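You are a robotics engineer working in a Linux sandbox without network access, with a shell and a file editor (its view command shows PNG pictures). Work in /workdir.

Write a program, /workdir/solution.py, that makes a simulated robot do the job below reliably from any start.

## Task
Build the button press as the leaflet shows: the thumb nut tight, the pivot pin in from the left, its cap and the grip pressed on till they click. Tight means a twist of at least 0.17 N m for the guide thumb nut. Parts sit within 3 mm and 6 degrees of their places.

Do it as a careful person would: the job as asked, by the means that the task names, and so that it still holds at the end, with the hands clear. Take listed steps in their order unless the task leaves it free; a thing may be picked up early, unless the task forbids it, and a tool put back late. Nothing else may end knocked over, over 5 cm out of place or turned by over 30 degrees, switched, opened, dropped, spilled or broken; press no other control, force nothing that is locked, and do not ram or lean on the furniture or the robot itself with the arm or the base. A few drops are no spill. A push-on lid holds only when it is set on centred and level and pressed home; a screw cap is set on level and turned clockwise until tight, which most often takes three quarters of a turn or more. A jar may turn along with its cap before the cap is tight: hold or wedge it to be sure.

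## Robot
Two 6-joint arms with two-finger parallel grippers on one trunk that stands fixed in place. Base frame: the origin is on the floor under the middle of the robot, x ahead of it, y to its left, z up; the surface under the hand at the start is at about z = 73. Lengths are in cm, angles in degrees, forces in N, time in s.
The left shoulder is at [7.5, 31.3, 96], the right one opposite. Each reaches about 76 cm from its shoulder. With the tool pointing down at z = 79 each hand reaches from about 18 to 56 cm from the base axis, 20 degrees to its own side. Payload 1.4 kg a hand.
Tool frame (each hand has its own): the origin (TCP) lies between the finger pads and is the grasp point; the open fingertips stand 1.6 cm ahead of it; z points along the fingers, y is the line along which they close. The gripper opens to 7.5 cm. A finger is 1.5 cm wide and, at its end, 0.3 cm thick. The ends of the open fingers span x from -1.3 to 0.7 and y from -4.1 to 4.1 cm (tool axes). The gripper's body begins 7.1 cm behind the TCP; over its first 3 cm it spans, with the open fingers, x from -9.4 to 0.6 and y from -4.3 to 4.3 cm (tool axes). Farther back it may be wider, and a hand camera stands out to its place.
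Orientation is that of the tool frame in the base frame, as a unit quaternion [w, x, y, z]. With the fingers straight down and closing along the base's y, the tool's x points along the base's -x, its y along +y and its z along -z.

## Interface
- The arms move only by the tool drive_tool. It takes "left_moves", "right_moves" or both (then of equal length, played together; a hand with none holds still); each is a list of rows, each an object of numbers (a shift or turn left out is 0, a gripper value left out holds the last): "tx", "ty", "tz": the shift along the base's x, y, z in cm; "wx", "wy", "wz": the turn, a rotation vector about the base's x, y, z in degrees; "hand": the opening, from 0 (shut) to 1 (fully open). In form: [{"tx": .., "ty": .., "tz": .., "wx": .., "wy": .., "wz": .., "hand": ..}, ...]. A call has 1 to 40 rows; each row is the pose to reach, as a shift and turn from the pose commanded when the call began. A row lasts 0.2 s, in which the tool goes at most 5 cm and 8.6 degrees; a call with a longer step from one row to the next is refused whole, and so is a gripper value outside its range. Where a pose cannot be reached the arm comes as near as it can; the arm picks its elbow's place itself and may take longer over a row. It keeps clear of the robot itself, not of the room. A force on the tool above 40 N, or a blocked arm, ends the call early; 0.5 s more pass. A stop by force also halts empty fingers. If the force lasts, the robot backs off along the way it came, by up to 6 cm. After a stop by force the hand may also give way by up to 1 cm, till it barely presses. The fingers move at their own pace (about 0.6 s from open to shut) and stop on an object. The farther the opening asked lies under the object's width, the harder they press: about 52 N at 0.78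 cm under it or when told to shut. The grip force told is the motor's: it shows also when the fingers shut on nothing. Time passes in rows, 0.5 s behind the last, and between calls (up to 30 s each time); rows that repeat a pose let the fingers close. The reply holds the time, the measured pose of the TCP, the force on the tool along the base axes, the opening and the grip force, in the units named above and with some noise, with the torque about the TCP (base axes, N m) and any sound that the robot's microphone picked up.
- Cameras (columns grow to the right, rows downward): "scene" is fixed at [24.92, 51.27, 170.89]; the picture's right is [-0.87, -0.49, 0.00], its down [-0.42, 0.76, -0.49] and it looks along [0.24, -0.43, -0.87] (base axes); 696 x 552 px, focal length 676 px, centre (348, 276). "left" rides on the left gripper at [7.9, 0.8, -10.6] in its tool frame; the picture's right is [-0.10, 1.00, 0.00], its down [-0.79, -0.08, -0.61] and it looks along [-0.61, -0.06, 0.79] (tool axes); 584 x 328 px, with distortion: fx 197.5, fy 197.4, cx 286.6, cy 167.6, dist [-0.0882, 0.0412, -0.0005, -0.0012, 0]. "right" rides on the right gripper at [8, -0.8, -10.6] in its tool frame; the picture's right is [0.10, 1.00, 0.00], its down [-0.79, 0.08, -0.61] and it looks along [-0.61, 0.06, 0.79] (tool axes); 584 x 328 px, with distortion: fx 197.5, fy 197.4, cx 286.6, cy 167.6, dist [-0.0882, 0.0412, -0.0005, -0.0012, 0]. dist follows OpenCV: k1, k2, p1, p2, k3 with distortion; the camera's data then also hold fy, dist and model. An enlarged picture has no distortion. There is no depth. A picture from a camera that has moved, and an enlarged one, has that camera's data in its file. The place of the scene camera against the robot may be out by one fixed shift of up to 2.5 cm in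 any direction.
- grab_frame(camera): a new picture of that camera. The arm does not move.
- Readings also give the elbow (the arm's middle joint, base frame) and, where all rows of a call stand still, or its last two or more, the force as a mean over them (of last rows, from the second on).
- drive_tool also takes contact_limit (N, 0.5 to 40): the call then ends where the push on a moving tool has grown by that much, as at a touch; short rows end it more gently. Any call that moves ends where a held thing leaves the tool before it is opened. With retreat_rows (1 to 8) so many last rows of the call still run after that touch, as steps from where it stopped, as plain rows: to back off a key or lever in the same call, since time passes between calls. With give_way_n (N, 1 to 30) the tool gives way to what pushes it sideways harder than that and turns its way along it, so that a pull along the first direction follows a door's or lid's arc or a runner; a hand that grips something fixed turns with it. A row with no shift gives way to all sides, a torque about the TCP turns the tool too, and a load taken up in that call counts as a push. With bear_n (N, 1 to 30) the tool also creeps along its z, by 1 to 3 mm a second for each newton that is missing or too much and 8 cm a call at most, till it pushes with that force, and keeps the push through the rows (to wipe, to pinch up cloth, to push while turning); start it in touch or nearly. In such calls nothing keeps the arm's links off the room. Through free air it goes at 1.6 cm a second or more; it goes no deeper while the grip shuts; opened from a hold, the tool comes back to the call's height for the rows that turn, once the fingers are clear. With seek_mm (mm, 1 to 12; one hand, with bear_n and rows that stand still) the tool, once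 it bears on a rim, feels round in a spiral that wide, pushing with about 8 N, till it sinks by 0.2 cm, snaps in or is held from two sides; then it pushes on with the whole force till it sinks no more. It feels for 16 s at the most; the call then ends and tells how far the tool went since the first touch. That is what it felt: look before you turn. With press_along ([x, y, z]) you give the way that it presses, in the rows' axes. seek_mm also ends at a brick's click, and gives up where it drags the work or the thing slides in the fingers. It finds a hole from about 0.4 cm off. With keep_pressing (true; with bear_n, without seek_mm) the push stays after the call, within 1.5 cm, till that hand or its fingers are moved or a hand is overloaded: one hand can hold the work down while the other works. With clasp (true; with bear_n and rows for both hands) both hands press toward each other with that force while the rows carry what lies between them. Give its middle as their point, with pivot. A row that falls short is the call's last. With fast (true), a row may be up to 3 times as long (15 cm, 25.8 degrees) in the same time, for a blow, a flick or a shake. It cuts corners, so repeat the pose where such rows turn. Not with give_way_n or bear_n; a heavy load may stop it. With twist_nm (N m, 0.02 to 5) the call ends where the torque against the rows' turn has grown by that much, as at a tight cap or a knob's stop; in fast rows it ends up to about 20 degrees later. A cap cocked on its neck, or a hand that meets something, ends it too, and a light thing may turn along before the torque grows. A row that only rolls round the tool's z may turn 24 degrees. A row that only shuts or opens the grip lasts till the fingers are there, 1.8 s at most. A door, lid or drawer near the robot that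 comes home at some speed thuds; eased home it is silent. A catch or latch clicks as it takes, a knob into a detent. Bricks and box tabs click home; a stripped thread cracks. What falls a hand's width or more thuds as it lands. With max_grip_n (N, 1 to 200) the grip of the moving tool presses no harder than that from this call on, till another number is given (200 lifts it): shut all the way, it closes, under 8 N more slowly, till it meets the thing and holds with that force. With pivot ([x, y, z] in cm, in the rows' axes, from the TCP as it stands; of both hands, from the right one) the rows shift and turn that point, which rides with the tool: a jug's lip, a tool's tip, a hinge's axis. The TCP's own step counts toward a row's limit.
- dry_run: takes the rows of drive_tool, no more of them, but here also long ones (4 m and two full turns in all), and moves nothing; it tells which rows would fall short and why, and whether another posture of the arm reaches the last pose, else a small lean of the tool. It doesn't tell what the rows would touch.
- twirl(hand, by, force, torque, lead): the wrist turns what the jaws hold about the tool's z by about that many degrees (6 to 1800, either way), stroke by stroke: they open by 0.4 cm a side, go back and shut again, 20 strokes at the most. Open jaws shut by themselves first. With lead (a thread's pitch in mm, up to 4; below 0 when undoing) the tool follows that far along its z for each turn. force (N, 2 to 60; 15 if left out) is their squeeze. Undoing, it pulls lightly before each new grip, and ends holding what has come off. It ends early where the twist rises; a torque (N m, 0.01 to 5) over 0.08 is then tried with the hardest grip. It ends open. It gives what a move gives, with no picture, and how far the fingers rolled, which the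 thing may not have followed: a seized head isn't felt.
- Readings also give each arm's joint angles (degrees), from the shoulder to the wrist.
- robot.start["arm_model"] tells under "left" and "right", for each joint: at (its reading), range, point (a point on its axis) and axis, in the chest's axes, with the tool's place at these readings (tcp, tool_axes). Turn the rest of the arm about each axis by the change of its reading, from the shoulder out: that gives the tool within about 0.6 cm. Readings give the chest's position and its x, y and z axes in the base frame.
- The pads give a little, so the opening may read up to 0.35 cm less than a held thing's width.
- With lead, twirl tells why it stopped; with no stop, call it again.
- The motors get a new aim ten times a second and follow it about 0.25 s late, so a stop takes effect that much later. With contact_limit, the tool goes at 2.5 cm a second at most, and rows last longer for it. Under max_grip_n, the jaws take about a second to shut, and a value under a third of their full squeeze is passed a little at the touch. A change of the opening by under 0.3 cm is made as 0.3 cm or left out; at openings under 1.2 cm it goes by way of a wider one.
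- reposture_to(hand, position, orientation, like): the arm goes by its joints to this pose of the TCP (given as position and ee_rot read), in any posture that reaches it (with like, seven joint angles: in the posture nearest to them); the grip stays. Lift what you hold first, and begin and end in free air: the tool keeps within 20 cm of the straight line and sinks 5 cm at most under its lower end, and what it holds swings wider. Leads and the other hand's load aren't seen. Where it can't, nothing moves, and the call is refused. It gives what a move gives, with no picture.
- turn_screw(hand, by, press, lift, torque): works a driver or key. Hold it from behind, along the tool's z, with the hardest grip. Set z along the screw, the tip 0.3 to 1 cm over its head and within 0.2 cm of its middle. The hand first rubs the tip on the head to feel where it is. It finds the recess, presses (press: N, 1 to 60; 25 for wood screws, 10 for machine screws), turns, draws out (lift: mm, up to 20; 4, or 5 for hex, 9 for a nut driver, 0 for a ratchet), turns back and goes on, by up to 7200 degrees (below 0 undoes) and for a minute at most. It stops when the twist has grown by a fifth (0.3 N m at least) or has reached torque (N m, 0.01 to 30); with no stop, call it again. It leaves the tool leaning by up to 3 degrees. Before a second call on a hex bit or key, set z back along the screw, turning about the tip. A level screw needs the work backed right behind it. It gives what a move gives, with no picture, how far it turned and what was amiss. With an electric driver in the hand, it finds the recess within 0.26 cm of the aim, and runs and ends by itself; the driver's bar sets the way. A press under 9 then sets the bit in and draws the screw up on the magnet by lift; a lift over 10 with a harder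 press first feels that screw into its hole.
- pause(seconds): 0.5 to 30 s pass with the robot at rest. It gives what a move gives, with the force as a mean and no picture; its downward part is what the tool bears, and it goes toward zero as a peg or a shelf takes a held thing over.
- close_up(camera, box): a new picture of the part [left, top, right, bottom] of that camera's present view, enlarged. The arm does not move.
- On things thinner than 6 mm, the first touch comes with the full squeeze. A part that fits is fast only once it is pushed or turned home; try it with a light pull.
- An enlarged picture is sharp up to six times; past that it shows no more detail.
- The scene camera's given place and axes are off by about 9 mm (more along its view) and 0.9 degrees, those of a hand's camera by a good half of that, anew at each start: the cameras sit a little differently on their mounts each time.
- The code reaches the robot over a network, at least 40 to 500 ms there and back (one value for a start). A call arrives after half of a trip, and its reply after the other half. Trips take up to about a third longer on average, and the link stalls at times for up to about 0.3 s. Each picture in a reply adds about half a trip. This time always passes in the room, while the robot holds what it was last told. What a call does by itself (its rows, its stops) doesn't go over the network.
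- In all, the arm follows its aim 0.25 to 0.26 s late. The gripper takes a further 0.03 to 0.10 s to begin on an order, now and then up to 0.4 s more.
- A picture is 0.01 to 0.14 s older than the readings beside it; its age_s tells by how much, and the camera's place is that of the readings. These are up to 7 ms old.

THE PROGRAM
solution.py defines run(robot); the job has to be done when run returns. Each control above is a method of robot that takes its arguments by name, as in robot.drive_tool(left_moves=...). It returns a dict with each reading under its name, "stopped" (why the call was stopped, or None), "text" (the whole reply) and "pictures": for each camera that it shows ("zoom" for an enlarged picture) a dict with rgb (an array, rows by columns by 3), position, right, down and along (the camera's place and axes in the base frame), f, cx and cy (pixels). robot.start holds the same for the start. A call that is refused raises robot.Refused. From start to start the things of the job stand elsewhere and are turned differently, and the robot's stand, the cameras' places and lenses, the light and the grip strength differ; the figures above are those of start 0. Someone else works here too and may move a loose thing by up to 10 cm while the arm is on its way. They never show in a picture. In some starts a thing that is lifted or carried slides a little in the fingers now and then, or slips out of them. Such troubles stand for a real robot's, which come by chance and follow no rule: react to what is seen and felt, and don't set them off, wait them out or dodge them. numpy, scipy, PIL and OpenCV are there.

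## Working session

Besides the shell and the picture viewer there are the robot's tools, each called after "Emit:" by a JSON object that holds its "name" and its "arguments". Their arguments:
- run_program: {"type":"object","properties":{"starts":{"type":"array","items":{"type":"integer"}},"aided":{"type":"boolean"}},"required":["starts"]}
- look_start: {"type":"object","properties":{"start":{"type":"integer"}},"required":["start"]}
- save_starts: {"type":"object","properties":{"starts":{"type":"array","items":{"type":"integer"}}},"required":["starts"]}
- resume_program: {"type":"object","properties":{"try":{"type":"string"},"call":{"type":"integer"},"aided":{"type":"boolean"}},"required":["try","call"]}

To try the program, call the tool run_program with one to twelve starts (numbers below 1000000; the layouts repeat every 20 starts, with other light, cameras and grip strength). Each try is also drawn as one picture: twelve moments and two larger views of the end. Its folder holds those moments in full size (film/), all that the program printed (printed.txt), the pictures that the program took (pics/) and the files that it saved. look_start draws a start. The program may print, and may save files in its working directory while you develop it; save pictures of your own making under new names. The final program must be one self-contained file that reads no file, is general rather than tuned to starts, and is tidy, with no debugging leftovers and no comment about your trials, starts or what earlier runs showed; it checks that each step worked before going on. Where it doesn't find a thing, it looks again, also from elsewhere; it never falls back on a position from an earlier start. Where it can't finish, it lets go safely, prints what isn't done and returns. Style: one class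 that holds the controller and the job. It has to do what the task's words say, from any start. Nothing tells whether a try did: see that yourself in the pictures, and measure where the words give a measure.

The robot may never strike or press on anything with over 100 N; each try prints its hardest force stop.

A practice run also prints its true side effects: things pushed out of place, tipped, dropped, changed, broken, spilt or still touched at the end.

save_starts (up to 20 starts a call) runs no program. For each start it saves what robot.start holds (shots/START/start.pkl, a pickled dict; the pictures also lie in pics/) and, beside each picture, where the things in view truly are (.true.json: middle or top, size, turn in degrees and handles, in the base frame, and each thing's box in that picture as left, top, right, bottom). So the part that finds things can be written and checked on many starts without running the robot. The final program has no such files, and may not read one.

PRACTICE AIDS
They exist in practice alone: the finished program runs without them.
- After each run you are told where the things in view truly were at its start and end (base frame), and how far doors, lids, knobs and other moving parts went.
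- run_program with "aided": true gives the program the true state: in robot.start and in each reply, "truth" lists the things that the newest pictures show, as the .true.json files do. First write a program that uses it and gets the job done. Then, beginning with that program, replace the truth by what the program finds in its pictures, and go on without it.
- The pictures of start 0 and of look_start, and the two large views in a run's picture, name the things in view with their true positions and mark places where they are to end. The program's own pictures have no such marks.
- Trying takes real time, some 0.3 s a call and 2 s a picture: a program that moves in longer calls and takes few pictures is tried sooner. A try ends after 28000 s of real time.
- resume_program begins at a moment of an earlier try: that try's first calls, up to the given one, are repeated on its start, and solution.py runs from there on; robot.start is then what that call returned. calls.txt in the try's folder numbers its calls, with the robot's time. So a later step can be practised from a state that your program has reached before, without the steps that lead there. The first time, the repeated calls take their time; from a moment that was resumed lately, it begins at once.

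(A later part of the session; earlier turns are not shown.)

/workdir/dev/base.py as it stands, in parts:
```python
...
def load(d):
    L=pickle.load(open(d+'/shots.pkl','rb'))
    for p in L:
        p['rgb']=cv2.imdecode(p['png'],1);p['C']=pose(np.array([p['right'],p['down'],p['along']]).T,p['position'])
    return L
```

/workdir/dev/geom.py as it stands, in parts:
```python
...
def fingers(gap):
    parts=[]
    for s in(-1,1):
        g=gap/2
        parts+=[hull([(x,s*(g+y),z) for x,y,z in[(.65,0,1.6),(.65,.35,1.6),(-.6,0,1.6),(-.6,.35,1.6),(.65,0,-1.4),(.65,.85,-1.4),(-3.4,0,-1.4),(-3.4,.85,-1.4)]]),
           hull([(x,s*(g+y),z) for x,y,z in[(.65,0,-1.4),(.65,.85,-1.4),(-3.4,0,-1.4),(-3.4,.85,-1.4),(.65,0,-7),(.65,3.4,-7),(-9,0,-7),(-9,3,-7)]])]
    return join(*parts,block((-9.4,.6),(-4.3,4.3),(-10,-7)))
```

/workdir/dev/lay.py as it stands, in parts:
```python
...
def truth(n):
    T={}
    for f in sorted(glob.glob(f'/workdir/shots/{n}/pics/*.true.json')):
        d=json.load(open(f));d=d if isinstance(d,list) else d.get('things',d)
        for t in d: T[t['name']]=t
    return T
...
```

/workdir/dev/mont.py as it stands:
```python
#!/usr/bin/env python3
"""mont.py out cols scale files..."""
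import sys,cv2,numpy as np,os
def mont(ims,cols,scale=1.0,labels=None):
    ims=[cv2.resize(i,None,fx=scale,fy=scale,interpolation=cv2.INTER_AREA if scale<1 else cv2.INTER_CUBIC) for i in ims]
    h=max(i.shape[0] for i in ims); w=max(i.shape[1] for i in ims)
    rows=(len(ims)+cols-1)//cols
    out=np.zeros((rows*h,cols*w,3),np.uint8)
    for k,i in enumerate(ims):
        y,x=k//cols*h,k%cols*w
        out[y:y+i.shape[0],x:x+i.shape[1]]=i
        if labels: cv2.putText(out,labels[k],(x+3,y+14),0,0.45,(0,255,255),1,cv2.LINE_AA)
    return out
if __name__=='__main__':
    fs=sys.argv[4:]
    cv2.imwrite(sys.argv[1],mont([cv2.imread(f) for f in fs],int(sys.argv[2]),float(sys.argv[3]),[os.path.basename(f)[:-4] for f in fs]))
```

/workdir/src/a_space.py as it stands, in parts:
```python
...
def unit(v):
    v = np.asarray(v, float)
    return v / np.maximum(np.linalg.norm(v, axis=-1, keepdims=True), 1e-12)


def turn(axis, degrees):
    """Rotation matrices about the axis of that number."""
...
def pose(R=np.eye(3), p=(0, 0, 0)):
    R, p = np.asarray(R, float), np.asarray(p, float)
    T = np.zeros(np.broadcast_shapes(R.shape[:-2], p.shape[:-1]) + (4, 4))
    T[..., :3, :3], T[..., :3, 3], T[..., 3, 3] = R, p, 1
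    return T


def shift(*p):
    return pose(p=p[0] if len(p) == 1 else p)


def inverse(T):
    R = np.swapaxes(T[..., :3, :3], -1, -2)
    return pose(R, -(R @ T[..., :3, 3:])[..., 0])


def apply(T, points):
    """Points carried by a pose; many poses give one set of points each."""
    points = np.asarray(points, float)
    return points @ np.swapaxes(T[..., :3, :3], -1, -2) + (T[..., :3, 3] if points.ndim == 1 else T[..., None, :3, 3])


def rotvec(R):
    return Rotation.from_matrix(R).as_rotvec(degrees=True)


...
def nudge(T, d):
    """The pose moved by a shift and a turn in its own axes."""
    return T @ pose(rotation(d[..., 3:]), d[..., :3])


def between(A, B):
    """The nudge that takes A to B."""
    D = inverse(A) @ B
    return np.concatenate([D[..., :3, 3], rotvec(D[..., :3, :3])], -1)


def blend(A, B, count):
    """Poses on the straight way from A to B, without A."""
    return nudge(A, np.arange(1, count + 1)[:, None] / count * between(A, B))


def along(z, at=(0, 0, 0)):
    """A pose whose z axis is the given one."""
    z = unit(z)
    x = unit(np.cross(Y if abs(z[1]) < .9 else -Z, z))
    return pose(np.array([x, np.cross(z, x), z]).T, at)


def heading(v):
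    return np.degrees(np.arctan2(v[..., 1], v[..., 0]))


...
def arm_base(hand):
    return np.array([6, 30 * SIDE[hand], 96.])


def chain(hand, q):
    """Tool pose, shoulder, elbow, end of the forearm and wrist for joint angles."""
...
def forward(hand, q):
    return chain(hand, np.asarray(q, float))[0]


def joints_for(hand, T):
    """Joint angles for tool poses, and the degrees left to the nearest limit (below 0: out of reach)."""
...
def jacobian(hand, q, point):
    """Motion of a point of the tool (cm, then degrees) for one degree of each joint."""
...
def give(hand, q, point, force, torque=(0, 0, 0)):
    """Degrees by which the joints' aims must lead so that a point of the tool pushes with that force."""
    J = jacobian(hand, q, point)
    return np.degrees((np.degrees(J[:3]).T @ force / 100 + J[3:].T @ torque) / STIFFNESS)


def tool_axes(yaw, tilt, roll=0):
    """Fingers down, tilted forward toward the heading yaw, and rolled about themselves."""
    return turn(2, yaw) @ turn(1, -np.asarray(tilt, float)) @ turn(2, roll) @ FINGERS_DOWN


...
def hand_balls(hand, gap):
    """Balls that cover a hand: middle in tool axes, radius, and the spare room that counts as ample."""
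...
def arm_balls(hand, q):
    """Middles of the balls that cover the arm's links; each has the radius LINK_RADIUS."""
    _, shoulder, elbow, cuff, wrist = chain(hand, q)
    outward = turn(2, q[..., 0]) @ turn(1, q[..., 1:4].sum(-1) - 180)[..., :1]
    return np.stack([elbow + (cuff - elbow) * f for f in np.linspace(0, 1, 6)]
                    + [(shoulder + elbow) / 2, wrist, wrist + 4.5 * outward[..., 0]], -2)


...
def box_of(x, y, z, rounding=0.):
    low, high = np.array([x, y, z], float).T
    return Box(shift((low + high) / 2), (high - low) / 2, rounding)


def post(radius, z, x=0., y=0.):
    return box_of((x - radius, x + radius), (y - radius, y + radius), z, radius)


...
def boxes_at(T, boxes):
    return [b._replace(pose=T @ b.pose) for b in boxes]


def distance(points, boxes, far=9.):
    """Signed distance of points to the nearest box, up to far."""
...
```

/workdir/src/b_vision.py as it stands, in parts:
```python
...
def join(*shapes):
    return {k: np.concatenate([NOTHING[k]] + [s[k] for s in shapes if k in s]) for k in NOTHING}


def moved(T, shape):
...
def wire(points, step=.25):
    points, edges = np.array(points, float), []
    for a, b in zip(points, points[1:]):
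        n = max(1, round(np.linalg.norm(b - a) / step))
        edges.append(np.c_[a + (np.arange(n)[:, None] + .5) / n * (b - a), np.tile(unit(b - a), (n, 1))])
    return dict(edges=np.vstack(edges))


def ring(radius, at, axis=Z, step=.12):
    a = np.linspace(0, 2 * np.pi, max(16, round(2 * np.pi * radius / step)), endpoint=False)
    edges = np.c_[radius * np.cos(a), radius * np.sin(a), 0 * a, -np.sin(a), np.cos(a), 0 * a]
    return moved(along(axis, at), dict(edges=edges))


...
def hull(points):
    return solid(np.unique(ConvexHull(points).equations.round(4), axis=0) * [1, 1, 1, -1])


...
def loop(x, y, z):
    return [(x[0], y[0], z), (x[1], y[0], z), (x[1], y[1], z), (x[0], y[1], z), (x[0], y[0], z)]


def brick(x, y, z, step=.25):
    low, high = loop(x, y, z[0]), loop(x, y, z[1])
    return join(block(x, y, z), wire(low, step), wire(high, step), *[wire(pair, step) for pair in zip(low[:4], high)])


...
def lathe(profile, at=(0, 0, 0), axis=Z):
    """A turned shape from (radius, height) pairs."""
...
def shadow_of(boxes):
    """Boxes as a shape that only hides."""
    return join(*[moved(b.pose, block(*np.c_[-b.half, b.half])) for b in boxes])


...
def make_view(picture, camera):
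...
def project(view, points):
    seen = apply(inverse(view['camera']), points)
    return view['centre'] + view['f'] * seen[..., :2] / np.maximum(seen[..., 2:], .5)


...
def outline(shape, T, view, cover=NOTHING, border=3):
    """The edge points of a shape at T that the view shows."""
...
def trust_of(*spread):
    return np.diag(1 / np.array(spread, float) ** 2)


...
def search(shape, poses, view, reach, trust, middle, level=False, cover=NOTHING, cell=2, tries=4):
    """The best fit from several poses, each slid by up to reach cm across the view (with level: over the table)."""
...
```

```bash
cd /workdir/src; cat > c_things.py <<'E'
# ---------------------------------------------------------------- the press and its parts
# Frame axes: origin on the table under the ram, x to the right and y to the back of the press.

TABLE = 73.
WOOD = (-9, 12.5), (-6, 14.5), (.38, 3.5)
PLATE = (-4.5, 10), (-3.5, 13), (3.5, 5.7)
ARM = (-1.95, 1.95), (-2.1, 7.37), (14.5, 17.5)
CHEEK = (.89, 1.95), (3.62, 7.37), (17.5, 24.2)
STOP = (-.89, .89), (4.35, 7.37), (17.5, 21.73)
COLUMN = (-1.95, 1.95), (7.25, 12.5), (5.7, 17.5)
PIVOT = np.array([0, 5.5, 22.87])
STUD = np.array([6.64, 0, 7.85])
DOWEL = np.array([8.83, 0, 6.68])
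FRAME_MIDDLE = np.array([1.75, 4.25, 0])


def frame_shape():
    (_, side), (nose, _), (under, top) = ARM
    (slot, _), (front, back), (_, crown) = CHEEK
    deck, (near, far) = PLATE[2][1], COLUMN[1]
    shapes = [brick(*PLATE), block(*np.array(WOOD) + [.06, -.06]), block(*ARM), block(*STOP),
              wire([(-side, front, top), (-side, nose, top), (side, nose, top), (side, front, top)]),
              wire([(-side, near - .5, under), (-side, nose, under), (side, nose, under), (side, near - .5, under)]),
              wire(loop(*STOP[:2], STOP[2][1])), ring(1.04, (0, 0, top)), ring(.64, (0, 0, deck)),
              hull([(x, y, z) for x in (.1 - side, side - .1) for y, z in
                    [(near + .1, deck), (far - .1, deck), (far - .5, 13.5), (9.8, top - .7), (near + .1, top)]])]
    shapes += [lathe([(r, deck), (r, at[2])], (at[0], 0, 0)) for r, at in ((.27, STUD), (.3, DOWEL))]
    for s in (-1, 1):
        x = sorted((s * slot, s * side))
        shapes += [block(x, *CHEEK[1:]), wire(loop(x, CHEEK[1], crown)),
                   wire([(s * side, nose, under), (s * side, nose, top)]),
                   wire([(x[0], front, crown), (x[0], front, top), (x[1], front, top), (x[1], front, crown)]),
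                   wire([(s * side, back, top), (s * side, back, crown)]),
                   wire([(s * slot, back, STOP[2][1]), (s * slot, back, crown)]),
                   ring(.44, PIVOT + s * side * X, X), ring(.44, PIVOT + s * slot * X, X),
                   rod((s * (side - .5), near + .5, deck + .5), (s * (side - .5), near + .5, 12), .5)]
    x, y, z = np.array(WOOD) + [.3, -.3]
    for level in z:
        corners = loop(x, y, level)
        shapes += [rod(a, b, .3) for a, b in zip(corners, corners[1:])]
    return join(*shapes)


FRAME_SHAPE = frame_shape()
FRAME_BOXES = [box_of(*WOOD), box_of(*PLATE), box_of(*ARM), box_of(*COLUMN), box_of(ARM[0], *CHEEK[1:]),
               post(.3, (5.7, STUD[2]), STUD[0]), post(.3, (5.7, DOWEL[2]), DOWEL[0])]

# A part's origin is its leading end: it goes to its seat along its own -z, the last depth cm inside something.
# width is what the fingers close on, and the fingertips stay above hold (in the part's z).
Part = namedtuple('Part', 'shape boxes height width hold seat depth')


def turned_part(profile, rings, posts, width, hold, seat, depth):
    shape = join(lathe(profile), *[ring(r, (0, 0, z)) for r, z in rings])
    return Part(shape, [post(r, z) for r, *z in posts], profile[-1][1], width, hold, seat, depth)


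PARTS = {
    'die': turned_part([(.6, 0), (.6, 1.1), (1.2, 1.1), (1.2, 2.47), (1.05, 2.7)], [(.85, 2.71)],
                       [(.6, 0, 1.1), (1.2, 1.1, 2.7)], 2.4, 1.35, shift(0, 0, 4.6), 1.1),
    'guide': Part(join(brick((-3.8, 3.1), (-2.2, 2.2), (0, .54), .15), brick((-3.8, -3.09), (-2.2, 2.2), (.54, 2.16), .15),
                       ring(.38, (0, 0, .54)), ring(.38, (2.2, 0, .54))),
                  [box_of((-3.8, 3.1), (-2.2, 2.2), (0, .54)), box_of((-3.8, -3.09), (-2.2, 2.2), (0, 2.16))],
                  2.16, 4.4, .3, shift(STUD[0], 0, 5.7), 2.15),
    'nut': turned_part([(.64, 0), (.64, .75), (1.265, .75), (1.265, 1.8), (1.17, 1.9)], [(.43, 1.91)],
                       [(.64, 0, .75), (1.265, .75, 1.9)], 2.53, .45, shift(STUD[0], 0, 6.24), 1.61),
    'bush': turned_part([(.9, 0), (.99, .1), (.99, 2.88), (1.4, 2.88), (1.4, 3.51), (1.325, 3.6)], [(.85, 3.61)],
                        [(1, 0, 2.88), (1.4, 2.88, 3.6)], 2.8, 2.2, shift(0, 0, 14.62), 2.88),
    'spring': turned_part([(1.09, .1), (1.09, 2.4)], [(.84, 2.41)], [(1.1, 0, 2.4)], 2.2, .6, shift(0, 0, 18.22), 0.),
    'ram': turned_part([(.54, 0), (.695, .2), (.695, 9), (1.3, 9), (1.3, 9.88), (1.2, 10)], [],
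                       [(.7, 0, 9), (1.3, 9, 10)], 2.6, 8.5, shift(0, 0, 11.62), 9.),
    'lever': Part(join(brick((-.8, .8), (-7.76, 1.8), (0, 2), .2), ring(.46, (.8, 0, 1), X), ring(.46, (-.8, 0, 1), X),
                       lathe([(.49, 7.76), (.49, 16.83), (.36, 17)], (0, 0, 1), -Y)),
                  [box_of((-.8, .8), (-7.76, 1.8), (0, 2)), box_of((-.5, .5), (-17, -7.76), (.5, 1.5))],
                  2., 1.6, .5, shift(0, PIVOT[1], 21.8), 2.4),
    'pin': turned_part([(.32, 0), (.4, .1), (.4, 5), (1.01, 5), (1.01, 6.29), (.9, 6.4)], [],
                       [(.4, 0, 5), (1.01, 5, 6.4)], 2.02, 5.15, along(-X, PIVOT + 3.05 * X), 5.),
    'cap': turned_part([(1.01, 0), (1.01, 1), (1, 1.45), (.8, 1.7)], [], [(1.01, 0, 1.7)],
                       2.02, .3, along(X, PIVOT + 1.95 * X), 1.1),
    'grip': turned_part([(1.09, 0), (1.09, 4.03), (1.5, 4.86), (1.65, 5.54), (1.39, 6.61), (.58, 7.2)], [(.63, -.01)],
                        [(1.09, 0, 4.2), (1.6, 4.2, 7.2)], 2.18, 1., along(-Y, PIVOT - 13 * Y), 4.)}

BLOCK_SIZE = (-8.5, 8.5), (-3, 3), (0, 3.2)


def finger_shape(gap):
    """The fingers as solids, in tool axes."""
    tip, knee, root = FINGER[[0, 4, -1]]
    return join(*[hull([(x, side * (gap / 2 + y), z) for z, low, thick in ends for x in (low, FINGER_EDGE) for y in (0, thick)])
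                  for side in (-1, 1) for ends in ((tip, knee), (knee, root))])


def finger_edges(gap, edges=((.65, 0, 1.5), (.65, 0, -1.4), (.65, .35, 1.5), (.65, .85, -1.4), (.65, 3.3, -6.5))):
    """The fingers' edges that their own camera sees."""
    points = np.array(edges) + gap / 2 * Y
    return join(*[wire(line * [1, side, 1], .15) for side in (-1, 1) for line in (points[:2], points[2:])])


class Trouble(Exception):
    """A step did not work."""


E
cat > d_core.py <<'E'
# ---------------------------------------------------------------- the controller and the job

# What the pictures teach, in blocks of six numbers: each arm's joint offsets, its joints' passing play and
# its camera's mount, the scene camera's place and the frame's place.
BLOCKS = {name: slice(6 * i, 6 * i + 6) for i, name in enumerate(
    ['left joints', 'left play', 'left mount', 'right joints', 'right play', 'right mount', 'scene', 'frame'])}
PLAY = .2
LOOSE = trust_of(1.5, 1.5, 1.5, 4, 4, 4)


class PressBuilder:
    def __init__(self, robot):
        self.robot = robot
        self.state = np.zeros(6 * len(BLOCKS))
        arm = [1, 1, 1, 2.5, 2.5, 3] + [PLAY] * 6 + [.4, .4, .4, .5, .5, .5]
        self.spread = np.diag(np.array(arm * 2 + [1.5, 1.5, 2, 1, 1, 1] + [5, 5, .2, .1, .1, 10]) ** 2)
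        self.read, self.gap, self.reply = {}, {}, None
        self.note(robot.start)
        self.aim = {hand: forward(hand, q) for hand, q in self.read.items()}
        self.lag = {hand: np.array([[-.45, -.9, -.8, -.5, -.4, -.3], [.3, .6, .6, .6, .5, .35]]) for hand in SIDE}
        self.lens = robot.start['pictures']
        self.mounts = {hand: inverse(self.aim[hand]) @ self.told_camera(self.lens[hand]) for hand in SIDE}
        self.frame_anchor = None
        self.loose = {}
        self.seated = {}
        self.held = {}
        self.fixtures = []
        self.random = np.random.default_rng(0)

    # ------------------------------------------------------------ readings and estimates

    def note(self, reply):
        """Takes in the readings of a reply."""
        self.reply = reply
        for hand in SIDE:
            if hand + '_position' in reply:
                R = Rotation.from_quat(np.roll(reply[hand + '_ee_rot'], -1)).as_matrix()
                self.note_pose(hand, pose(R, reply[hand + '_position']))
                self.gap[hand] = reply[hand + '_finger_gap']
        return reply

    def note_pose(self, hand, T):
        q = joints_for(hand, T)[0]
        kept = np.exp(-np.maximum(np.abs(q - self.read.get(hand, q)) - .08, 0) / 3)
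        play = BLOCKS[hand + ' play']
        self.state[play] *= kept
        self.spread[play] *= kept[:, None]
        self.spread[:, play] *= kept
        self.spread[play, play] += np.diag(PLAY ** 2 * (1 - kept ** 2))
        self.read[hand] = q

    @staticmethod
    def told_camera(picture):
        axes = np.array([picture['right'], picture['down'], picture['along']]).T
        return pose(Rotation.from_matrix(axes).as_matrix(), picture['position'])

    def offsets(self, hand, state=None):
        state = self.state if state is None else state
        return state[..., BLOCKS[hand + ' joints']] + state[..., BLOCKS[hand + ' play']]

    def joints(self, hand):
        return self.read[hand] + self.offsets(hand)

    def tool(self, hand):
        return forward(hand, self.joints(hand))

    def mount(self, hand, state=None):
        return nudge(self.mounts[hand], (self.state if state is None else state)[..., BLOCKS[hand + ' mount']])

    def camera(self, name, state=None):
        state = self.state if state is None else state
        if name == 'scene':
            return nudge(self.told_camera(self.lens[name]), state[..., BLOCKS[name]])
        return forward(name, self.read[name] + self.offsets(name, state)) @ self.mount(name, state)

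    def frame(self, state=None):
        return nudge(self.frame_anchor, (self.state if state is None else state)[..., BLOCKS['frame']])

    def unsettle_frame(self, cm, degrees, guess=None):
        """Allows for the frame having slid or turned on the table."""
        block = BLOCKS['frame']
        if guess is not None:
            slid = between(self.frame(), guess)
            self.frame_anchor = self.frame() @ pose(turn(2, slid[5]), [slid[0], slid[1], 0])
            self.state[block] = 0
        self.spread[block, block] += np.diag([cm, cm, 0, 0, 0, degrees]) ** 2

    def learn(self, predict, seen, information, floor):
        """Kalman update from a pose seen by a camera; a pose that is too surprising is refused."""
        noise = np.linalg.inv(information + .01 * LOOSE) + np.diag(floor) ** 2
        state, steps = self.state.copy(), .01 * np.r_[np.zeros((1, len(self.state))), np.eye(len(self.state))]
        for _ in range(3):
            errors = between(seen, predict(state + steps))
            J = (errors[1:] - errors[0]).T / .01
            surprise = J @ (state - self.state) - errors[0]
            weight = np.linalg.inv(J @ self.spread @ J.T + noise)
            gain = self.spread @ J.T @ weight
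            state = self.state + gain @ surprise
        if surprise @ weight @ surprise > 45:
            return False
        rest = np.eye(len(state)) - gain @ J
        self.state, self.spread = state, rest @ self.spread @ rest.T + gain @ noise @ gain.T
        return True

    def place_of(self, name):
        """Where a part is now."""
        for hand, (held, in_camera) in self.held.items():
            if held == name:
                return self.camera(hand) @ in_camera
        return self.frame() @ self.seated[name] if name in self.seated else self.loose[name]

    def in_hand(self, hand):
        """The held part's pose in tool axes."""
        return self.mount(hand) @ self.held[hand][1]

    # ------------------------------------------------------------ pictures

    def look(self, name, point=None, radius=0.):
        """A view of that camera, enlarged so that it shows about radius cm around the point."""
        lens = self.lens[name]
        size = np.array(lens['rgb'].shape[1::-1])
        middle = half = size / 2
        if point is not None:
            seen = apply(inverse(self.camera(name)), point)
            seen[2] = max(seen[2], 3.)
            ray = seen[:2] / seen[2]
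            k1, k2 = lens.get('dist', (0, 0))[:2]
            squared = min(ray @ ray, 2.)
            half = size / 2 * np.clip(2 * lens['f'] * radius / seen[2] / size[1], 1 / 6, 1)
            middle = [lens['cx'], lens['cy']] + lens['f'] * ray * (1 + k1 * squared + k2 * squared ** 2)
            middle = np.clip(middle, half, size - half)
        box = [int(round(edge)) for edge in np.r_[middle - half, middle + half]]
        picture = self.note(self.robot.close_up(camera=name, box=box))['pictures']['zoom']
        if name in SIDE:
            self.note_pose(name, self.told_camera(picture) @ inverse(self.mounts[name]))
        return dict(make_view(picture, self.camera(name)), name=name)

    def cover(self, view, without=()):
        """What may hide things in a view."""
        shapes = [moved(self.tool(hand), finger_shape(self.gap[hand])) for hand in SIDE]
        shapes += [shadow_of(self.arm_boxes(hand)[1:]) for hand in SIDE if hand != view['name']]
        known = [*self.seated, *self.loose, *(name for name, _ in self.held.values())]
        shapes += [moved(self.place_of(name), PARTS[name].shape) for name in known if name in PARTS and name not in without]
        if 'frame' not in without:
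            shapes.append(moved(self.frame(), FRAME_SHAPE))
        return join(*shapes)

    def see_frame(self, view, reach=0.):
        """Corrects the estimates from the frame's edges in a view; reach is how far off they may be."""
        name, T = view['name'], self.frame()
        cover = self.cover(view, ['frame'])
        match = fit(FRAME_SHAPE, T, [view], LOOSE, None, cover, (7, 4, 2, 1))
        if reach or match.score < .4:
            eye = view['camera']
            rolled = [eye @ pose(turn(2, a)) @ inverse(eye) @ T for a in (0, -2.5, 2.5, -5, 5)]
            found = search(FRAME_SHAPE, rolled, view, max(reach, 1.2), LOOSE, (0, 3, 14), cover=cover, cell=3, tries=5)
            match = max(match, found, key=lambda m: m.score)
        if match.score < .36 or match.count < 60:
            return False
        measured = inverse(view['camera']) @ match.pose
        for _ in range(2):
            if self.learn(lambda state: inverse(self.camera(name, state)) @ self.frame(state), measured,
                          match.information, [.01, .01, .01, .03, .03, .03]):
                view['camera'] = self.camera(name)
                return True
            if match.score < .45:
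                break
            self.unsettle_frame(.7, 3)
        return False

    def see_fingers(self, hand):
        """Corrects the hand camera's mount from a view of the fingers."""
        view = self.look(hand, apply(self.tool(hand), (0, 0, -.5)), 3.2)
        match = search(finger_edges(self.gap[hand]), [self.tool(hand)], view, 1.2, trust_of(.5, .5, .5, .6, .6, .6), (0, 0, 0))
        return match.score > .45 and self.learn(lambda state: inverse(self.mount(hand, state)), inverse(view['camera']) @ match.pose,
                                                match.information, [.04, .03, .04, .2, .2, .2])

    # ------------------------------------------------------------ free room

    def arm_boxes(self, hand):
        T, shoulder, elbow, cuff, wrist = chain(hand, self.joints(hand))
        side, wide = SIDE[hand], self.gap[hand] / 2
        boxes = [box_of((-2.5, .7), (-wide - .8, wide + .8), (-1.4, 1.6)), box_of((-6, .7), (-wide - 2, wide + 2), (-4, -1.4)),
                 box_of((-9.4, .7), (-max(4.3, wide + 3.3), max(4.3, wide + 3.3)), (-10.1, -4)), post(3.4, (-21, -10), -4.4),
                 box_of((7.3, 10.1), (.8 * side - 1.4, .8 * side + 1.4), (-13.1, -10.3)), box_of((-1, 8), (-1, 1), (-13, -11.8))]
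        motor = arm_balls(hand, self.joints(hand))[-1]
        return boxes_at(T, boxes) + [bar(shoulder, elbow, 4.3), bar(elbow, cuff, 4.3), bar(cuff, wrist, 3.6), bar(wrist, motor, 3.3)]

    def obstacles(self, hand, without=()):
        """Boxes around all that this hand must not touch."""
        level = self.frame()[2, 3]
        boxes = [box_of((0, 120), (-120, 120), (level - 20, level)), box_of((-30, 16), (-22, 22), (50, 102)), *self.fixtures]
        if 'frame' not in without:
            boxes += boxes_at(self.frame(), FRAME_BOXES)
        if 'arm' not in without:
            boxes += self.arm_boxes(OTHER[hand])
        for name in [*self.seated, *self.loose]:
            if name not in without:
                boxes += boxes_at(self.place_of(name), PARTS[name].boxes if name in PARTS else [box_of(*BLOCK_SIZE)])
        return boxes

    def load_balls(self, hand):
        """Balls along the part that a hand holds."""
        if hand not in self.held:
            return np.zeros((0, 5))
        rows = []
        for box in boxes_at(self.in_hand(hand), PARTS[self.held[hand][0]].boxes):
            radius = box.half.min()
            spans = [np.linspace(radius - half, half - radius, 1 + int(2 * half / max(radius, 1)) * (half > radius)) for half in box.half]
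            rows += [(*p, radius, .3) for p in apply(box.pose, np.stack(np.meshgrid(*spans), -1).reshape(-1, 3))]
        return np.array(rows)

    def room(self, hand, q, gap, boxes, loaded=False):
        """Spare room at joint angles: as a share of what is ample for close work, and in cm."""
        balls = hand_balls(hand, gap)
        if loaded:
            balls = np.r_[balls, self.load_balls(hand)]
        links = arm_balls(hand, q)
        points = apply(forward(hand, q), balls[:, :3])
        spare = distance(np.concatenate([points, links], -2), boxes) - np.r_[balls[:, 3], [LINK_RADIUS] * links.shape[-2]]
        share = (spare / np.r_[balls[:, 4], [1.5] * links.shape[-2]]).min(-1)
        camera = points[..., len(hand_balls(hand, gap)) - 1, None, :]
        own = np.linalg.norm(links[..., :6, :] - camera, axis=-1).min(-1) - 6
        return np.minimum(share, own), np.minimum(spare.min(-1), 3 * own)

    def spare_angle(self, hand, q):
        q = q - self.offsets(hand)
        return np.minimum(np.minimum(q - LOWEST, HIGHEST - q).min(-1), (q[..., 2] - ELBOW_BEND - 18) / 2)

    def reach(self, hand, T):
        """Joint angles for true tool poses, and the degrees that are spare."""
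        q, spare = joints_for(hand, T)
        return q, np.where(spare < -10, spare, self.spare_angle(hand, q))

    def way_out(self, hand, q, gap, boxes):
        """A short straight way from close work to free air."""
        T = forward(hand, q)
        share, cm = self.room(hand, q, gap, boxes, True)
        if cm > 2:
            return q[None]
        back = -T[:3, 2]
        flat = unit(back * [1, 1, 0])
        ways = unit([back, Z, back + Z, flat + .3 * Z, flat, back + .6 * T[:3, 0], back - .6 * T[:3, 0], -X + .3 * Z, -X + Z])
        qs, spare = self.reach(hand, shift(ways[:, None] * np.arange(15)[:, None]) @ T)
        shares, cms = self.room(hand, qs, gap, boxes, True)
        good = np.minimum.accumulate(np.minimum(spare - min(1, spare[0, 0]), shares - min(.1, share - .2)), 1) >= 0
        worth = np.where(good, np.minimum(cms, 2.2) + np.minimum.accumulate(np.minimum(shares, 1), 1) - .03 * np.arange(15), -99)
        way, steps = np.unravel_index(worth.argmax(), worth.shape)
        return qs[way, :steps + 1]

    def route(self, hand, start, goal, gap, boxes):
        """Corners of a way through free air between two postures."""
        ends = self.room(hand, np.array([start, goal]), gap, boxes, True)[1]

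        def free(a, b):
            qs = np.linspace(a, b, 3 + int(np.abs((b - a) * [1, 1, 1, .6, .5, .3]).sum() / 3.5))
            apart = [np.abs(qs - end).max(1) for end in (start, goal)]
            need = np.minimum(3., np.minimum(ends[0] - .25 + .08 * apart[0], ends[1] - .25 + .08 * apart[1]))
            return all((self.room(hand, qs[k::3], gap, boxes, True)[1] > need[k::3]).all() for k in range(3))

        if free(start, goal):
            return [start, goal]
        trees = [[[start]], [[goal]]]
        for width in (8, 15, 22, 30, 40, 50):
            vias = start + self.random.random((70, 1)) * (goal - start) + self.random.normal(size=(70, 6)) * width * [.6, .8, 1, 1, 1, 1]
            vias[:, 1] -= .6 * width
            vias = vias[(self.spare_angle(hand, vias) > 3) & (np.abs(vias[:, 0]) < 100)]
            vias = vias[self.room(hand, vias, gap, boxes, True)[1] > 3.5]
            for via in sorted(vias, key=lambda v: np.linalg.norm(v - start) + np.linalg.norm(v - goal))[:20]:
                ways = []
                for tree in trees:
                    near = sorted(tree[1:], key=lambda way: np.linalg.norm(way[-1] - via))[:2]
                    way = next((way + [via] for way in tree[:1] + near if free(way[-1], via)), None)
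                    if way:
                        tree.append(way)
                        ways.append(way)
                if len(ways) == 2:
                    return ways[0] + ways[1][-2::-1]
        raise Trouble(f'no free way for the {hand} hand')

    # ------------------------------------------------------------ motion

    def drive(self, aims, gaps=None, **options):
        """Plays aims (for each hand, poses as the motors read them) as rows; tells whether all were played."""
        count = len(next(iter(aims.values())))
        paths = {hand: [] for hand in aims}
        for i in range(count):
            steps = {hand: (paths[hand][-1] if i else self.aim[hand], aims[hand][i]) for hand in aims}
            sizes = np.array([np.linalg.norm(between(*step).reshape(2, 3), axis=1) for step in steps.values()])
            for hand, step in steps.items():
                paths[hand] += list(blend(*step, 1 + int((sizes / [4.8, 8.3]).max())))
        for first in range(0, len(paths[hand]), 40):
            moves = {}
            for hand, path in paths.items():
                rows, origin = np.array(path[first:first + 40]), self.aim[hand]
                values = np.c_[rows[:, :3, 3] - origin[:3, 3], rotvec(rows[:, :3, :3] @ origin[:3, :3].T)]
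                opening = {'hand': float(np.clip(gaps[hand] / FULL_GAP, 0, 1))} if gaps and hand in gaps else {}
                moves[hand + '_moves'] = [dict(zip(('tx', 'ty', 'tz', 'wx', 'wy', 'wz'), row.tolist()), **opening) for row in values]
            reply = self.note(self.robot.drive_tool(**moves, **options))
            for hand, path in paths.items():
                self.aim[hand] = forward(hand, self.read[hand]) if reply['stopped'] else path[first:first + 40][-1]
            if reply['stopped']:
                return False
        return True

    def aims_for(self, hand, qs):
        """Joint aims that lead the joints through qs by as much as their friction holds them back."""
        at, aim = self.read[hand].copy(), joints_for(hand, self.aim[hand])[0]
        aim = at + np.clip(aim - at, *self.lag[hand])
        aims, ways = [], np.zeros(6)
        for q in qs - self.offsets(hand):
            going = np.abs(q - at) > .06
            ways = np.where(going, np.sign(q - at), ways)
            at = np.where(going, q, at)
            aim = np.where(going, at + np.where(ways > 0, self.lag[hand][1], self.lag[hand][0]), aim)
            aims.append(np.clip(aim, LOWEST - 1, HIGHEST + 1))
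        return np.array(aims), ways

    def follow(self, hand, qs, gap=None, free=True, **options):
        """Goes through joint angles, a row each; in free air it learns how far the joints lag."""
        before = self.read[hand].copy()
        aims, ways = self.aims_for(hand, qs)
        done = self.drive({hand: forward(hand, aims)}, None if gap is None else {hand: gap}, **options)
        if done and free:
            lag, lead = self.lag[hand], aims[-1] - self.read[hand]
            for j in np.flatnonzero(ways):
                edge = int(ways[j] > 0)
                stuck = abs(self.read[hand][j] - before[j]) < .05 and len(qs) < 3
                change = np.clip(lead[j] - lag[edge, j], -.6, .6) + .05 * ways[j] * stuck
                lag[:, j] += change * np.where(np.arange(2) == edge, .8, 0 if stuck else .35)
                lag[1 - edge, j] = lag[edge, j] - ways[j] * np.clip(lag[1, j] - lag[0, j], .3, 3)
            np.clip(lag, -2.5, 2.5, lag)
        return done

    @staticmethod
    def paced(hand, corners, speed=1.):
        """Rows along a way through joint angles, starting and ending gently."""
        dense = np.vstack([np.linspace(a, b, 30) for a, b in zip(corners, corners[1:])])
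        T = forward(hand, dense)
        steps = between(T[:-1], T[1:]).reshape(-1, 2, 3)
        length = np.r_[0, np.cumsum((np.linalg.norm(steps, axis=2) / [4.4, 7.6]).max(1) + 1e-9)] / speed
        count = int(np.ceil(length[-1] + 1.2))
        pace = np.minimum(np.minimum(np.arange(count) + 1, count - np.arange(count)) * .4, 1)
        marks = np.cumsum(pace) / pace.sum() * length[-1]
        return np.array([np.interp(marks, length, column) for column in dense.T]).T

    def travel(self, hand, goal, gap=None, without=()):
        """Goes to a posture around all obstacles, and sets the fingers' gap on the way."""
        boxes = self.obstacles(hand, without)
        for _ in range(3):
            out = self.way_out(hand, self.joints(hand), self.gap[hand], boxes)
            into = self.way_out(hand, goal, self.gap[hand] if gap is None else gap, boxes)[::-1]
            corners = self.route(hand, out[-1], into[0], max(self.gap[hand], gap or 0), boxes)
            first = self.paced(hand, out, .4) if len(out) > 1 else out[:0]
            rest = np.vstack([self.paced(hand, corners)] + ([self.paced(hand, into, .3)] if len(into) > 1 else []))
            if gap is None or not len(first):
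                done = self.follow(hand, np.r_[first, rest], gap)
            else:
                done = self.follow(hand, first) and self.follow(hand, rest, gap)
            if done:
                return
            self.check_load(hand)
        raise Trouble(f'the {hand} hand was stopped on its way')

    def check_load(self, hand):
        if hand in self.held and self.gap[hand] < PARTS[self.held[hand][0]].width - .7:
            raise Trouble(f'the {self.held.pop(hand)[0]} slipped out of the {hand} hand')

    def slide(self, hand, T, step=.8, gap=None, free=True, **options):
        """Moves the tool straight to a pose."""
        here = self.tool(hand)
        size = np.linalg.norm(between(here, T).reshape(2, 3), axis=1) / [step, 4 * step]
        return self.follow(hand, joints_for(hand, blend(here, T, 1 + int(size.max())))[0], gap, free, **options)

    def settle(self, hand, T, point=(0, 0, 0), axis=None, within=.06, tries=4):
        """Corrects the joints till a point of the tool is where the pose T has it; along axis it may be further off."""
        weight = np.diag([1 / within] * 3 + [1 / .9] * 3)
        if axis is not None:
            weight[:3, :3] -= .65 * np.outer(axis, axis) / within
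        for attempt in range(tries + 1):
            q, here = self.joints(hand), self.tool(hand)
            error = weight @ np.r_[apply(T, point) - apply(here, point), rotvec(T[:3, :3] @ here[:3, :3].T)]
            if max(np.linalg.norm(error[:3]), np.linalg.norm(error[3:])) < 1 or attempt == tries:
                return np.linalg.norm(error[:3]) * within
            J = weight @ jacobian(hand, q, point)
            choices = []
            for pattern in range(1, 64):
                used = (pattern >> np.arange(6)) & 1 > 0
                step = np.zeros(6)
                step[used] = np.linalg.lstsq(J[:, used], error, rcond=1e-3)[0]
                if np.abs(step[used]).min() > .08:
                    choices.append((np.sum((error - J @ step) ** 2) + .07 ** 2 * np.sum(J[:, used] ** 2), step))
            if choices:
                self.follow(hand, (q + min(choices, key=lambda choice: choice[0])[1])[None])

    def push(self, hand, T, point, forces, torque=(0, 0, 0), **options):
        """Aims at the tool pose T while a point of the tool pushes with the forces, a row each."""
        return self.drive({hand: self.pushing(hand, T, point, forces, torque)}, **options)

    def pushing(self, hand, T, point, forces, torque=(0, 0, 0)):
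        qs = np.broadcast_to(joints_for(hand, T)[0], (len(forces), 6))
        rest = self.lag[hand].mean(0) - self.offsets(hand)
        aims = [q + rest + give(hand, q, point, force, torque) for q, force in zip(qs, forces)]
        return forward(hand, np.clip(aims, LOWEST, HIGHEST))

    def force(self, hand, point=(0, 0, 0)):
        """The force with which a point of the tool pushes, as the joints' lag tells it."""
        q = self.read[hand]
        lag, (low, high) = joints_for(hand, self.aim[hand])[0] - q, self.lag[hand]
        per_newton = np.array([give(hand, q, point, axis) for axis in np.eye(3)]).T / (high - low)[:, None]
        return np.linalg.lstsq(per_newton, (lag - (low + high) / 2) / (high - low), rcond=None)[0]

    def set_gap(self, hand, gap, **options):
        self.drive({hand: self.aim[hand][None]}, {hand: gap}, **options)

    def park(self, hand):
        """Folds an arm away to its side."""
        self.travel(hand, np.array([35. * SIDE[hand], -30, 110, 60, 0, 0]))

    # ------------------------------------------------------------ viewpoints

    def viewpoints(self, hand, point, distances, count=400, without=()):
        """Postures in free air from which the hand's camera looks at a point."""
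        draw = self.random.uniform
        R = tool_axes(heading(point - arm_base(hand)) + draw(-70, 70, count), draw(-5, 75, count), draw(-90, 90, count))
        eye = (pose(R) @ self.mount(hand))[:, :3]
        sight = unit(eye[..., 2] - .25 * eye[..., 1])
        q, spare = self.reach(hand, pose(R, point - sight * draw(*distances, (count, 1)) - eye[..., 3]))
        q = q[spare > 5]
        return q[self.room(hand, q, self.gap[hand], self.obstacles(hand, without), True)[1] > 4]

    def calibrate(self, hand, count=5):
        """Learns an arm's errors from views of its fingers and of the frame."""
        centre = apply(self.frame(), (0, 4, 13))
        choices = self.viewpoints(hand, centre, (23, 32), 900)
        choices = choices[forward(hand, choices)[:, 2, 3] > TABLE + 19]
        taken, good = [], 0
        while good < count:
            if len(taken) > 2 * count or not len(choices):
                raise Trouble(f'the {hand} camera does not see the frame')
            near = np.abs(choices - self.joints(hand)).max(1)
            novel = np.min([np.linalg.norm((choices - q) * [2, 1, 1, 1, 1.3, .8], axis=1) for q in taken], 0) if taken else 0
            taken.append(choices[np.argmax(novel - .5 * near)])
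            self.travel(hand, taken[-1], 3.)
            if len(taken) < 3:
                self.see_fingers(hand)
            good += self.see_frame(self.look(hand, centre, 13), 4. if good < 2 else 0.)

E
cd ..; cat > build.py <<'E'
#!/usr/bin/env python3
"""build.py [tail.py]: src/*.py -> dev/sol.py and solution.py (with the dev tail if given)"""
import sys,glob
code=''.join(open(f).read() for f in sorted(glob.glob('/workdir/src/*.py')))
open('/workdir/dev/sol.py','w').write(code)
if len(sys.argv)>1: code+='\n\n'+open('/workdir/dev/spy.py').read()+'\n'+open(sys.argv[1]).read()
open('/workdir/solution.py','w').write(code)
E
cat > dev/spy.py <<'E'
import pickle,time,os,sys
np.set_printoptions(precision=2,suppress=True,linewidth=170)
NAMES={'die':'lower die','guide':'edge guide','nut':'guide thumb nut','bush':'guide bush','spring':'return spring','ram':'press ram','lever':'press lever','pin':'pivot pin','cap':'pivot cap','grip':'lever grip','block':'die block'}
LOG=open('log.txt','a',buffering=1) if __name__!='offline' else sys.stdout
def log(*a): print(*a,file=LOG)
class Tap:
    def __init__(s,r): s.r=r;s.start=r.start;s.Refused=r.Refused;s.n=0;s.truth={};s.t=0;s.pics=0;s.real=0;s.eat(r.start)
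    def eat(s,r):
        for t in r.get('truth',[]) or []: s.truth[t['name']]=t
        s.t=r.get('t',s.t)
    def __getattr__(s,k):
        if k.startswith('__'): raise AttributeError(k)
        def f(**a):
            s.n+=1;t0=time.time();r=getattr(s.r,k)(**a);s.real+=time.time()-t0;s.eat(r);s.pics+=k in('close_up','grab_frame')
            e=[l[:260] for l in r['text'].split('\n') if l.strip() and not l.startswith(('left_','right_','chest','t:')) and 'joints allow' not in l and 'stops so far' not in l] if k not in('close_up','grab_frame') else []
            if e or r.get('stopped'): log(f'   ! #{s.n} {k}',r.get('stopped'),e)
            return r
        return f
_fit=fit;LAST={}
def fit(shape,T,views,trust,prior=None,cover=NOTHING,widths=(4,2,1)):
    m=_fit(shape,T,views,trust,prior,cover,widths)
    for v in views:
        if 'id' in v:
            d=v['id']['fits'];k=len(shape['edges'])
            if k not in d or m.score>d[k][0]:
                e=outline(shape,m.pose,v,cover);d[k]=(m.score,np.float32(project(v,apply(m.pose,e[:,:3]))),inverse(v['camera'])@m.pose)
    return m
class Spy(PressBuilder):
    def __init__(s,robot):
        s.shots=[];s.t0=time.time();super().__init__(Tap(robot))
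    def say(s,*a): log(f'[#{s.robot.n} t={s.robot.t:.0f} real={time.time()-s.t0:.0f} cpu={time.process_time():.0f}]',*a)
    def look(s,name,point=None,radius=0.):
        v=super().look(name,point,radius);n=len(s.shots);os.makedirs('v',exist_ok=True)
        cv2.imwrite(f'v/{n:03d}.png',v['rgb'][...,::-1])
        v['id']=dict(n=n,call=s.robot.n,name=name,f=v['f'],centre=v['centre'],camera=v['camera'],fits={},by=sys._getframe(1).f_code.co_name,gap=dict(s.gap),read=dict(s.read),mounts=s.mounts,frame=None if s.frame_anchor is None else s.frame(),truth=dict(s.robot.truth),held=dict(s.held),seated=dict(s.seated))
        s.shots.append(v['id']);return v
    def see_frame(s,view,reach=0.):
        a=inverse(view['camera'])@s.frame();ok=super().see_frame(view,reach);d=between(a@shift(0,2,15),inverse(view['camera'])@s.frame()@shift(0,2,15))
        log(f"   v{view['id']['n']} {view['name']} frame {'ok' if ok else 'FAILED'} {max([f[0] for f in view['id']['fits'].values()],default=0):.2f}",d);return ok
    def dump(s): pickle.dump(s.shots,open('shots.pkl','wb'))
    def checkpoint(s,tag):
        d={k:v for k,v in s.__dict__.items() if k not in('robot','shots','t0','reply')};d['_truth']=s.robot.truth;d['_n']=s.robot.n
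        os.makedirs('cp',exist_ok=True);pickle.dump({k:(v if k!='fixtures' else [tuple(b) for b in v]) for k,v in d.items()},open(f'cp/{tag}.pkl','wb'));s.say('CHECKPOINT',tag,'call',s.robot.n)
    def restore(s,path):
        d=pickle.load(open(path,'rb'));s.robot.truth=d.pop('_truth');s.robot.n=d.pop('_n');s.__dict__.update(d);s.fixtures=[Box(*b) for b in s.fixtures]
    def true_frame(s):
        t=s.robot.truth['press frame'];return pose(turn(2,t['yaw']),[*t['centre'][:2],73])@shift(-FRAME_MIDDLE)
    def true_parts(s):
        for k,n in NAMES.items():
            t=s.robot.truth.get(n)
            if not t or k in s.seated: continue
            c=np.array(t['centre']);R=turn(2,t['yaw'])
            if k=='block': s.loose[k]=pose(turn(2,t['yaw']+(90 if t['size'][0]<t['size'][1] else 0)),[c[0],c[1],73])
            elif k=='guide': s.loose[k]=pose(R,[c[0],c[1],73])@shift(.35,0,0)
            elif k=='lever': s.loose[k]=pose(turn(2,t['yaw']),[c[0],c[1],73])@shift(0,7.6,0)
            elif k=='grip': s.loose[k]=along(X,c)@shift(0,0,-3.6)
            else: s.loose[k]=shift(c-[0,0,PARTS[k].height/2])
def resumed(robot,path):
    st=robot.start;d=pickle.load(open(path,'rb'));st['pictures']=d['lens'];s=Spy(robot);s.restore(path);return s
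E
cat > dev/show.py <<'E'
#!/usr/bin/env python3
"""show.py rundir cols scale ids... -> /tmp/a.png with fitted outlines (id 'r12' = raw)"""
import sys,pickle,cv2,numpy as np,glob
from mont import mont
d=sorted(glob.glob('/workdir/runs/'+sys.argv[1]+'*'))[-1];S=pickle.load(open(d+'/shots.pkl','rb'));ims=[];lab=[]
for a in sys.argv[4:]:
    n=int(a.lstrip('r'));s=S[n];im=cv2.imread(f"{d}/v/{s['n']:03d}.png");F=sorted(s['fits'].values(),key=lambda f:-f[0])[:3]
    if a[0]!='r':
        for (sc,uv,_),col in zip(F,[(0,255,255),(255,0,255),(255,255,0)]):
            for u in uv: cv2.circle(im,tuple(np.round(u*16).astype(int)),14,col,-1,cv2.LINE_AA,4)
    ims.append(cv2.resize(im,None,fx=584/im.shape[1],fy=584/im.shape[1],interpolation=cv2.INTER_AREA) if im.shape[1]!=584 else im);lab.append(f"{s['n']} {s['name']} {s['by']} "+' '.join(f'{f[0]:.2f}' for f in F))
cv2.imwrite('/tmp/a.png',mont(ims,int(sys.argv[2]),float(sys.argv[3]),lab))
E
cat > dev/t1.py <<'E'
def run(robot):
    s=Spy(robot)
    try:
        s.frame_anchor=s.true_frame();s.true_parts();s.loose={k:v for k,v in s.loose.items() if k!='lever'}
        for h in SIDE: s.park(h)
        s.say('parked');s.see_frame(s.look('scene',apply(s.frame(),(0,4,10)),17),4)
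        for h in SIDE:
            s.calibrate(h);s.say(h,s.state[BLOCKS[h+' joints']],s.state[BLOCKS[h+' mount']],np.sqrt(np.diag(s.spread))[BLOCKS[h+' joints']],s.lag[h].ravel())
            T=s.tool(h)
            for k in range(6):
                G=shift(s.random.normal(size=3)*(1 if k%2 else .2))@T;n=s.robot.n
                s.slide(h,G);e0=between(s.tool(h),G);e=s.settle(h,G,within=.05);log('  settle',e0[:3],round(e,3),s.robot.n-n,between(s.tool(h),G)[3:])
            s.park(h)
        s.say('frame',between(s.true_frame(),s.frame()));s.checkpoint('cal')
    finally: s.dump()
E
python build.py dev/t1.py
```

```text
(no output)
```

Emit:
{"name": "run_program", "arguments": {"starts": [8,1], "aided": true}}

```text
start 8: the program ran to its end; ended at 116 s after 82 calls; force stops 0; side effects: none; picture: runs/012_start8/film.png
truly, at the start (base frame, cm): press frame middle [53.9, 0.5, 85.1], turned -90.0 degrees; lower die middle [53.8, 25.8, 76.4], turned -57.0 degrees; guide bush middle [68.0, 18.2, 74.8], turned 65.0 degrees; return spring middle [33.0, 36.1, 74.2], turned -37.0 degrees; press ram middle [43.0, 35.0, 78.0], turned 120.0 degrees; press lever middle [34.7, -15.4, 74.0], turned 28.0 degrees; pivot pin middle [50.9, 30.4, 77.0], turned -57.0 degrees; edge guide middle [55.4, -22.5, 74.1], turned -77.0 degrees; lever grip middle [42.0, -30.2, 74.4], turned 123.0 degrees; guide thumb nut middle [45.2, -18.1, 73.9], turned -73.0 degrees; torn waist middle [39.0, -71.0, 74.7], turned -90.0 degrees; die block middle [50.9, 30.4, 74.6], turned -57.0 degrees; new waist middle [50.0, -71.0, 74.7], turned -90.0 degrees
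truly, at the end (base frame, cm): press frame middle [53.9, 0.5, 85.1], turned -90.0 degrees; lower die middle [53.8, 25.8, 76.4], turned -57.0 degrees; guide bush middle [68.0, 18.2, 74.8], turned 65.0 degrees; return spring middle [33.0, 36.1, 74.2], turned -37.0 degrees; press ram middle [43.0, 35.0, 78.0], turned 120.0 degrees; press lever middle [34.7, -15.4, 74.0], turned 28.0 degrees; pivot pin middle [50.9, 30.4, 77.0], turned -57.0 degrees; edge guide middle [55.4, -22.5, 74.1], turned -77.0 degrees; pivot cap middle [61.3, -16.2, 73.8], turned 31.0 degrees; lever grip middle [42.0, -30.2, 74.4], turned 123.0 degrees; guide thumb nut middle [45.2, -18.1, 73.9], turned -73.0 degrees; die block middle [50.9, 30.4, 74.6], turned -57.0 degrees

start 1: the program ran to its end; ended at 93 s after 82 calls; force stops 0; side effects: none; picture: runs/012_start1/film.png
truly, at the start (base frame, cm): press frame middle [51.7, -5.7, 85.1], turned -13.0 degrees; lower die middle [53.2, 13.9, 76.4], turned -87.0 degrees; guide bush middle [45.1, 13.9, 74.8], turned -98.0 degrees; return spring middle [61.7, 10.2, 74.2], turned 133.0 degrees; press ram middle [41.1, 29.5, 78.0], turned -163.0 degrees; press lever middle [35.7, -30.1, 74.0], turned 11.0 degrees; pivot pin middle [53.0, 19.4, 77.0], turned -87.0 degrees; edge guide middle [73.7, -26.5, 74.1], turned -77.0 degrees; pivot cap middle [52.7, -29.3, 73.8], turned 89.0 degrees; lever grip middle [46.2, -32.4, 74.4], turned 27.0 degrees; guide thumb nut middle [61.5, -23.9, 73.9], turned -149.0 degrees; die block middle [53.0, 19.4, 74.6], turned -87.0 degrees
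truly, at the end (base frame, cm): press frame middle [51.7, -5.7, 85.1], turned -13.0 degrees; lower die middle [53.2, 13.9, 76.4], turned -87.0 degrees; guide bush middle [45.1, 13.9, 74.8], turned -98.0 degrees; return spring middle [61.7, 10.2, 74.2], turned 133.0 degrees; press ram middle [41.1, 29.5, 78.0], turned -163.0 degrees; press lever middle [35.7, -30.1, 74.0], turned 11.0 degrees; pivot pin middle [53.0, 19.4, 77.0], turned -87.0 degrees; edge guide middle [73.7, -26.5, 74.1], turned -77.0 degrees; pivot cap middle [52.7, -29.3, 73.8], turned 89.0 degrees; lever grip middle [46.2, -32.4, 74.4], turned 27.0 degrees; guide thumb nut middle [61.5, -23.9, 73.9], turned -149.0 degrees
```

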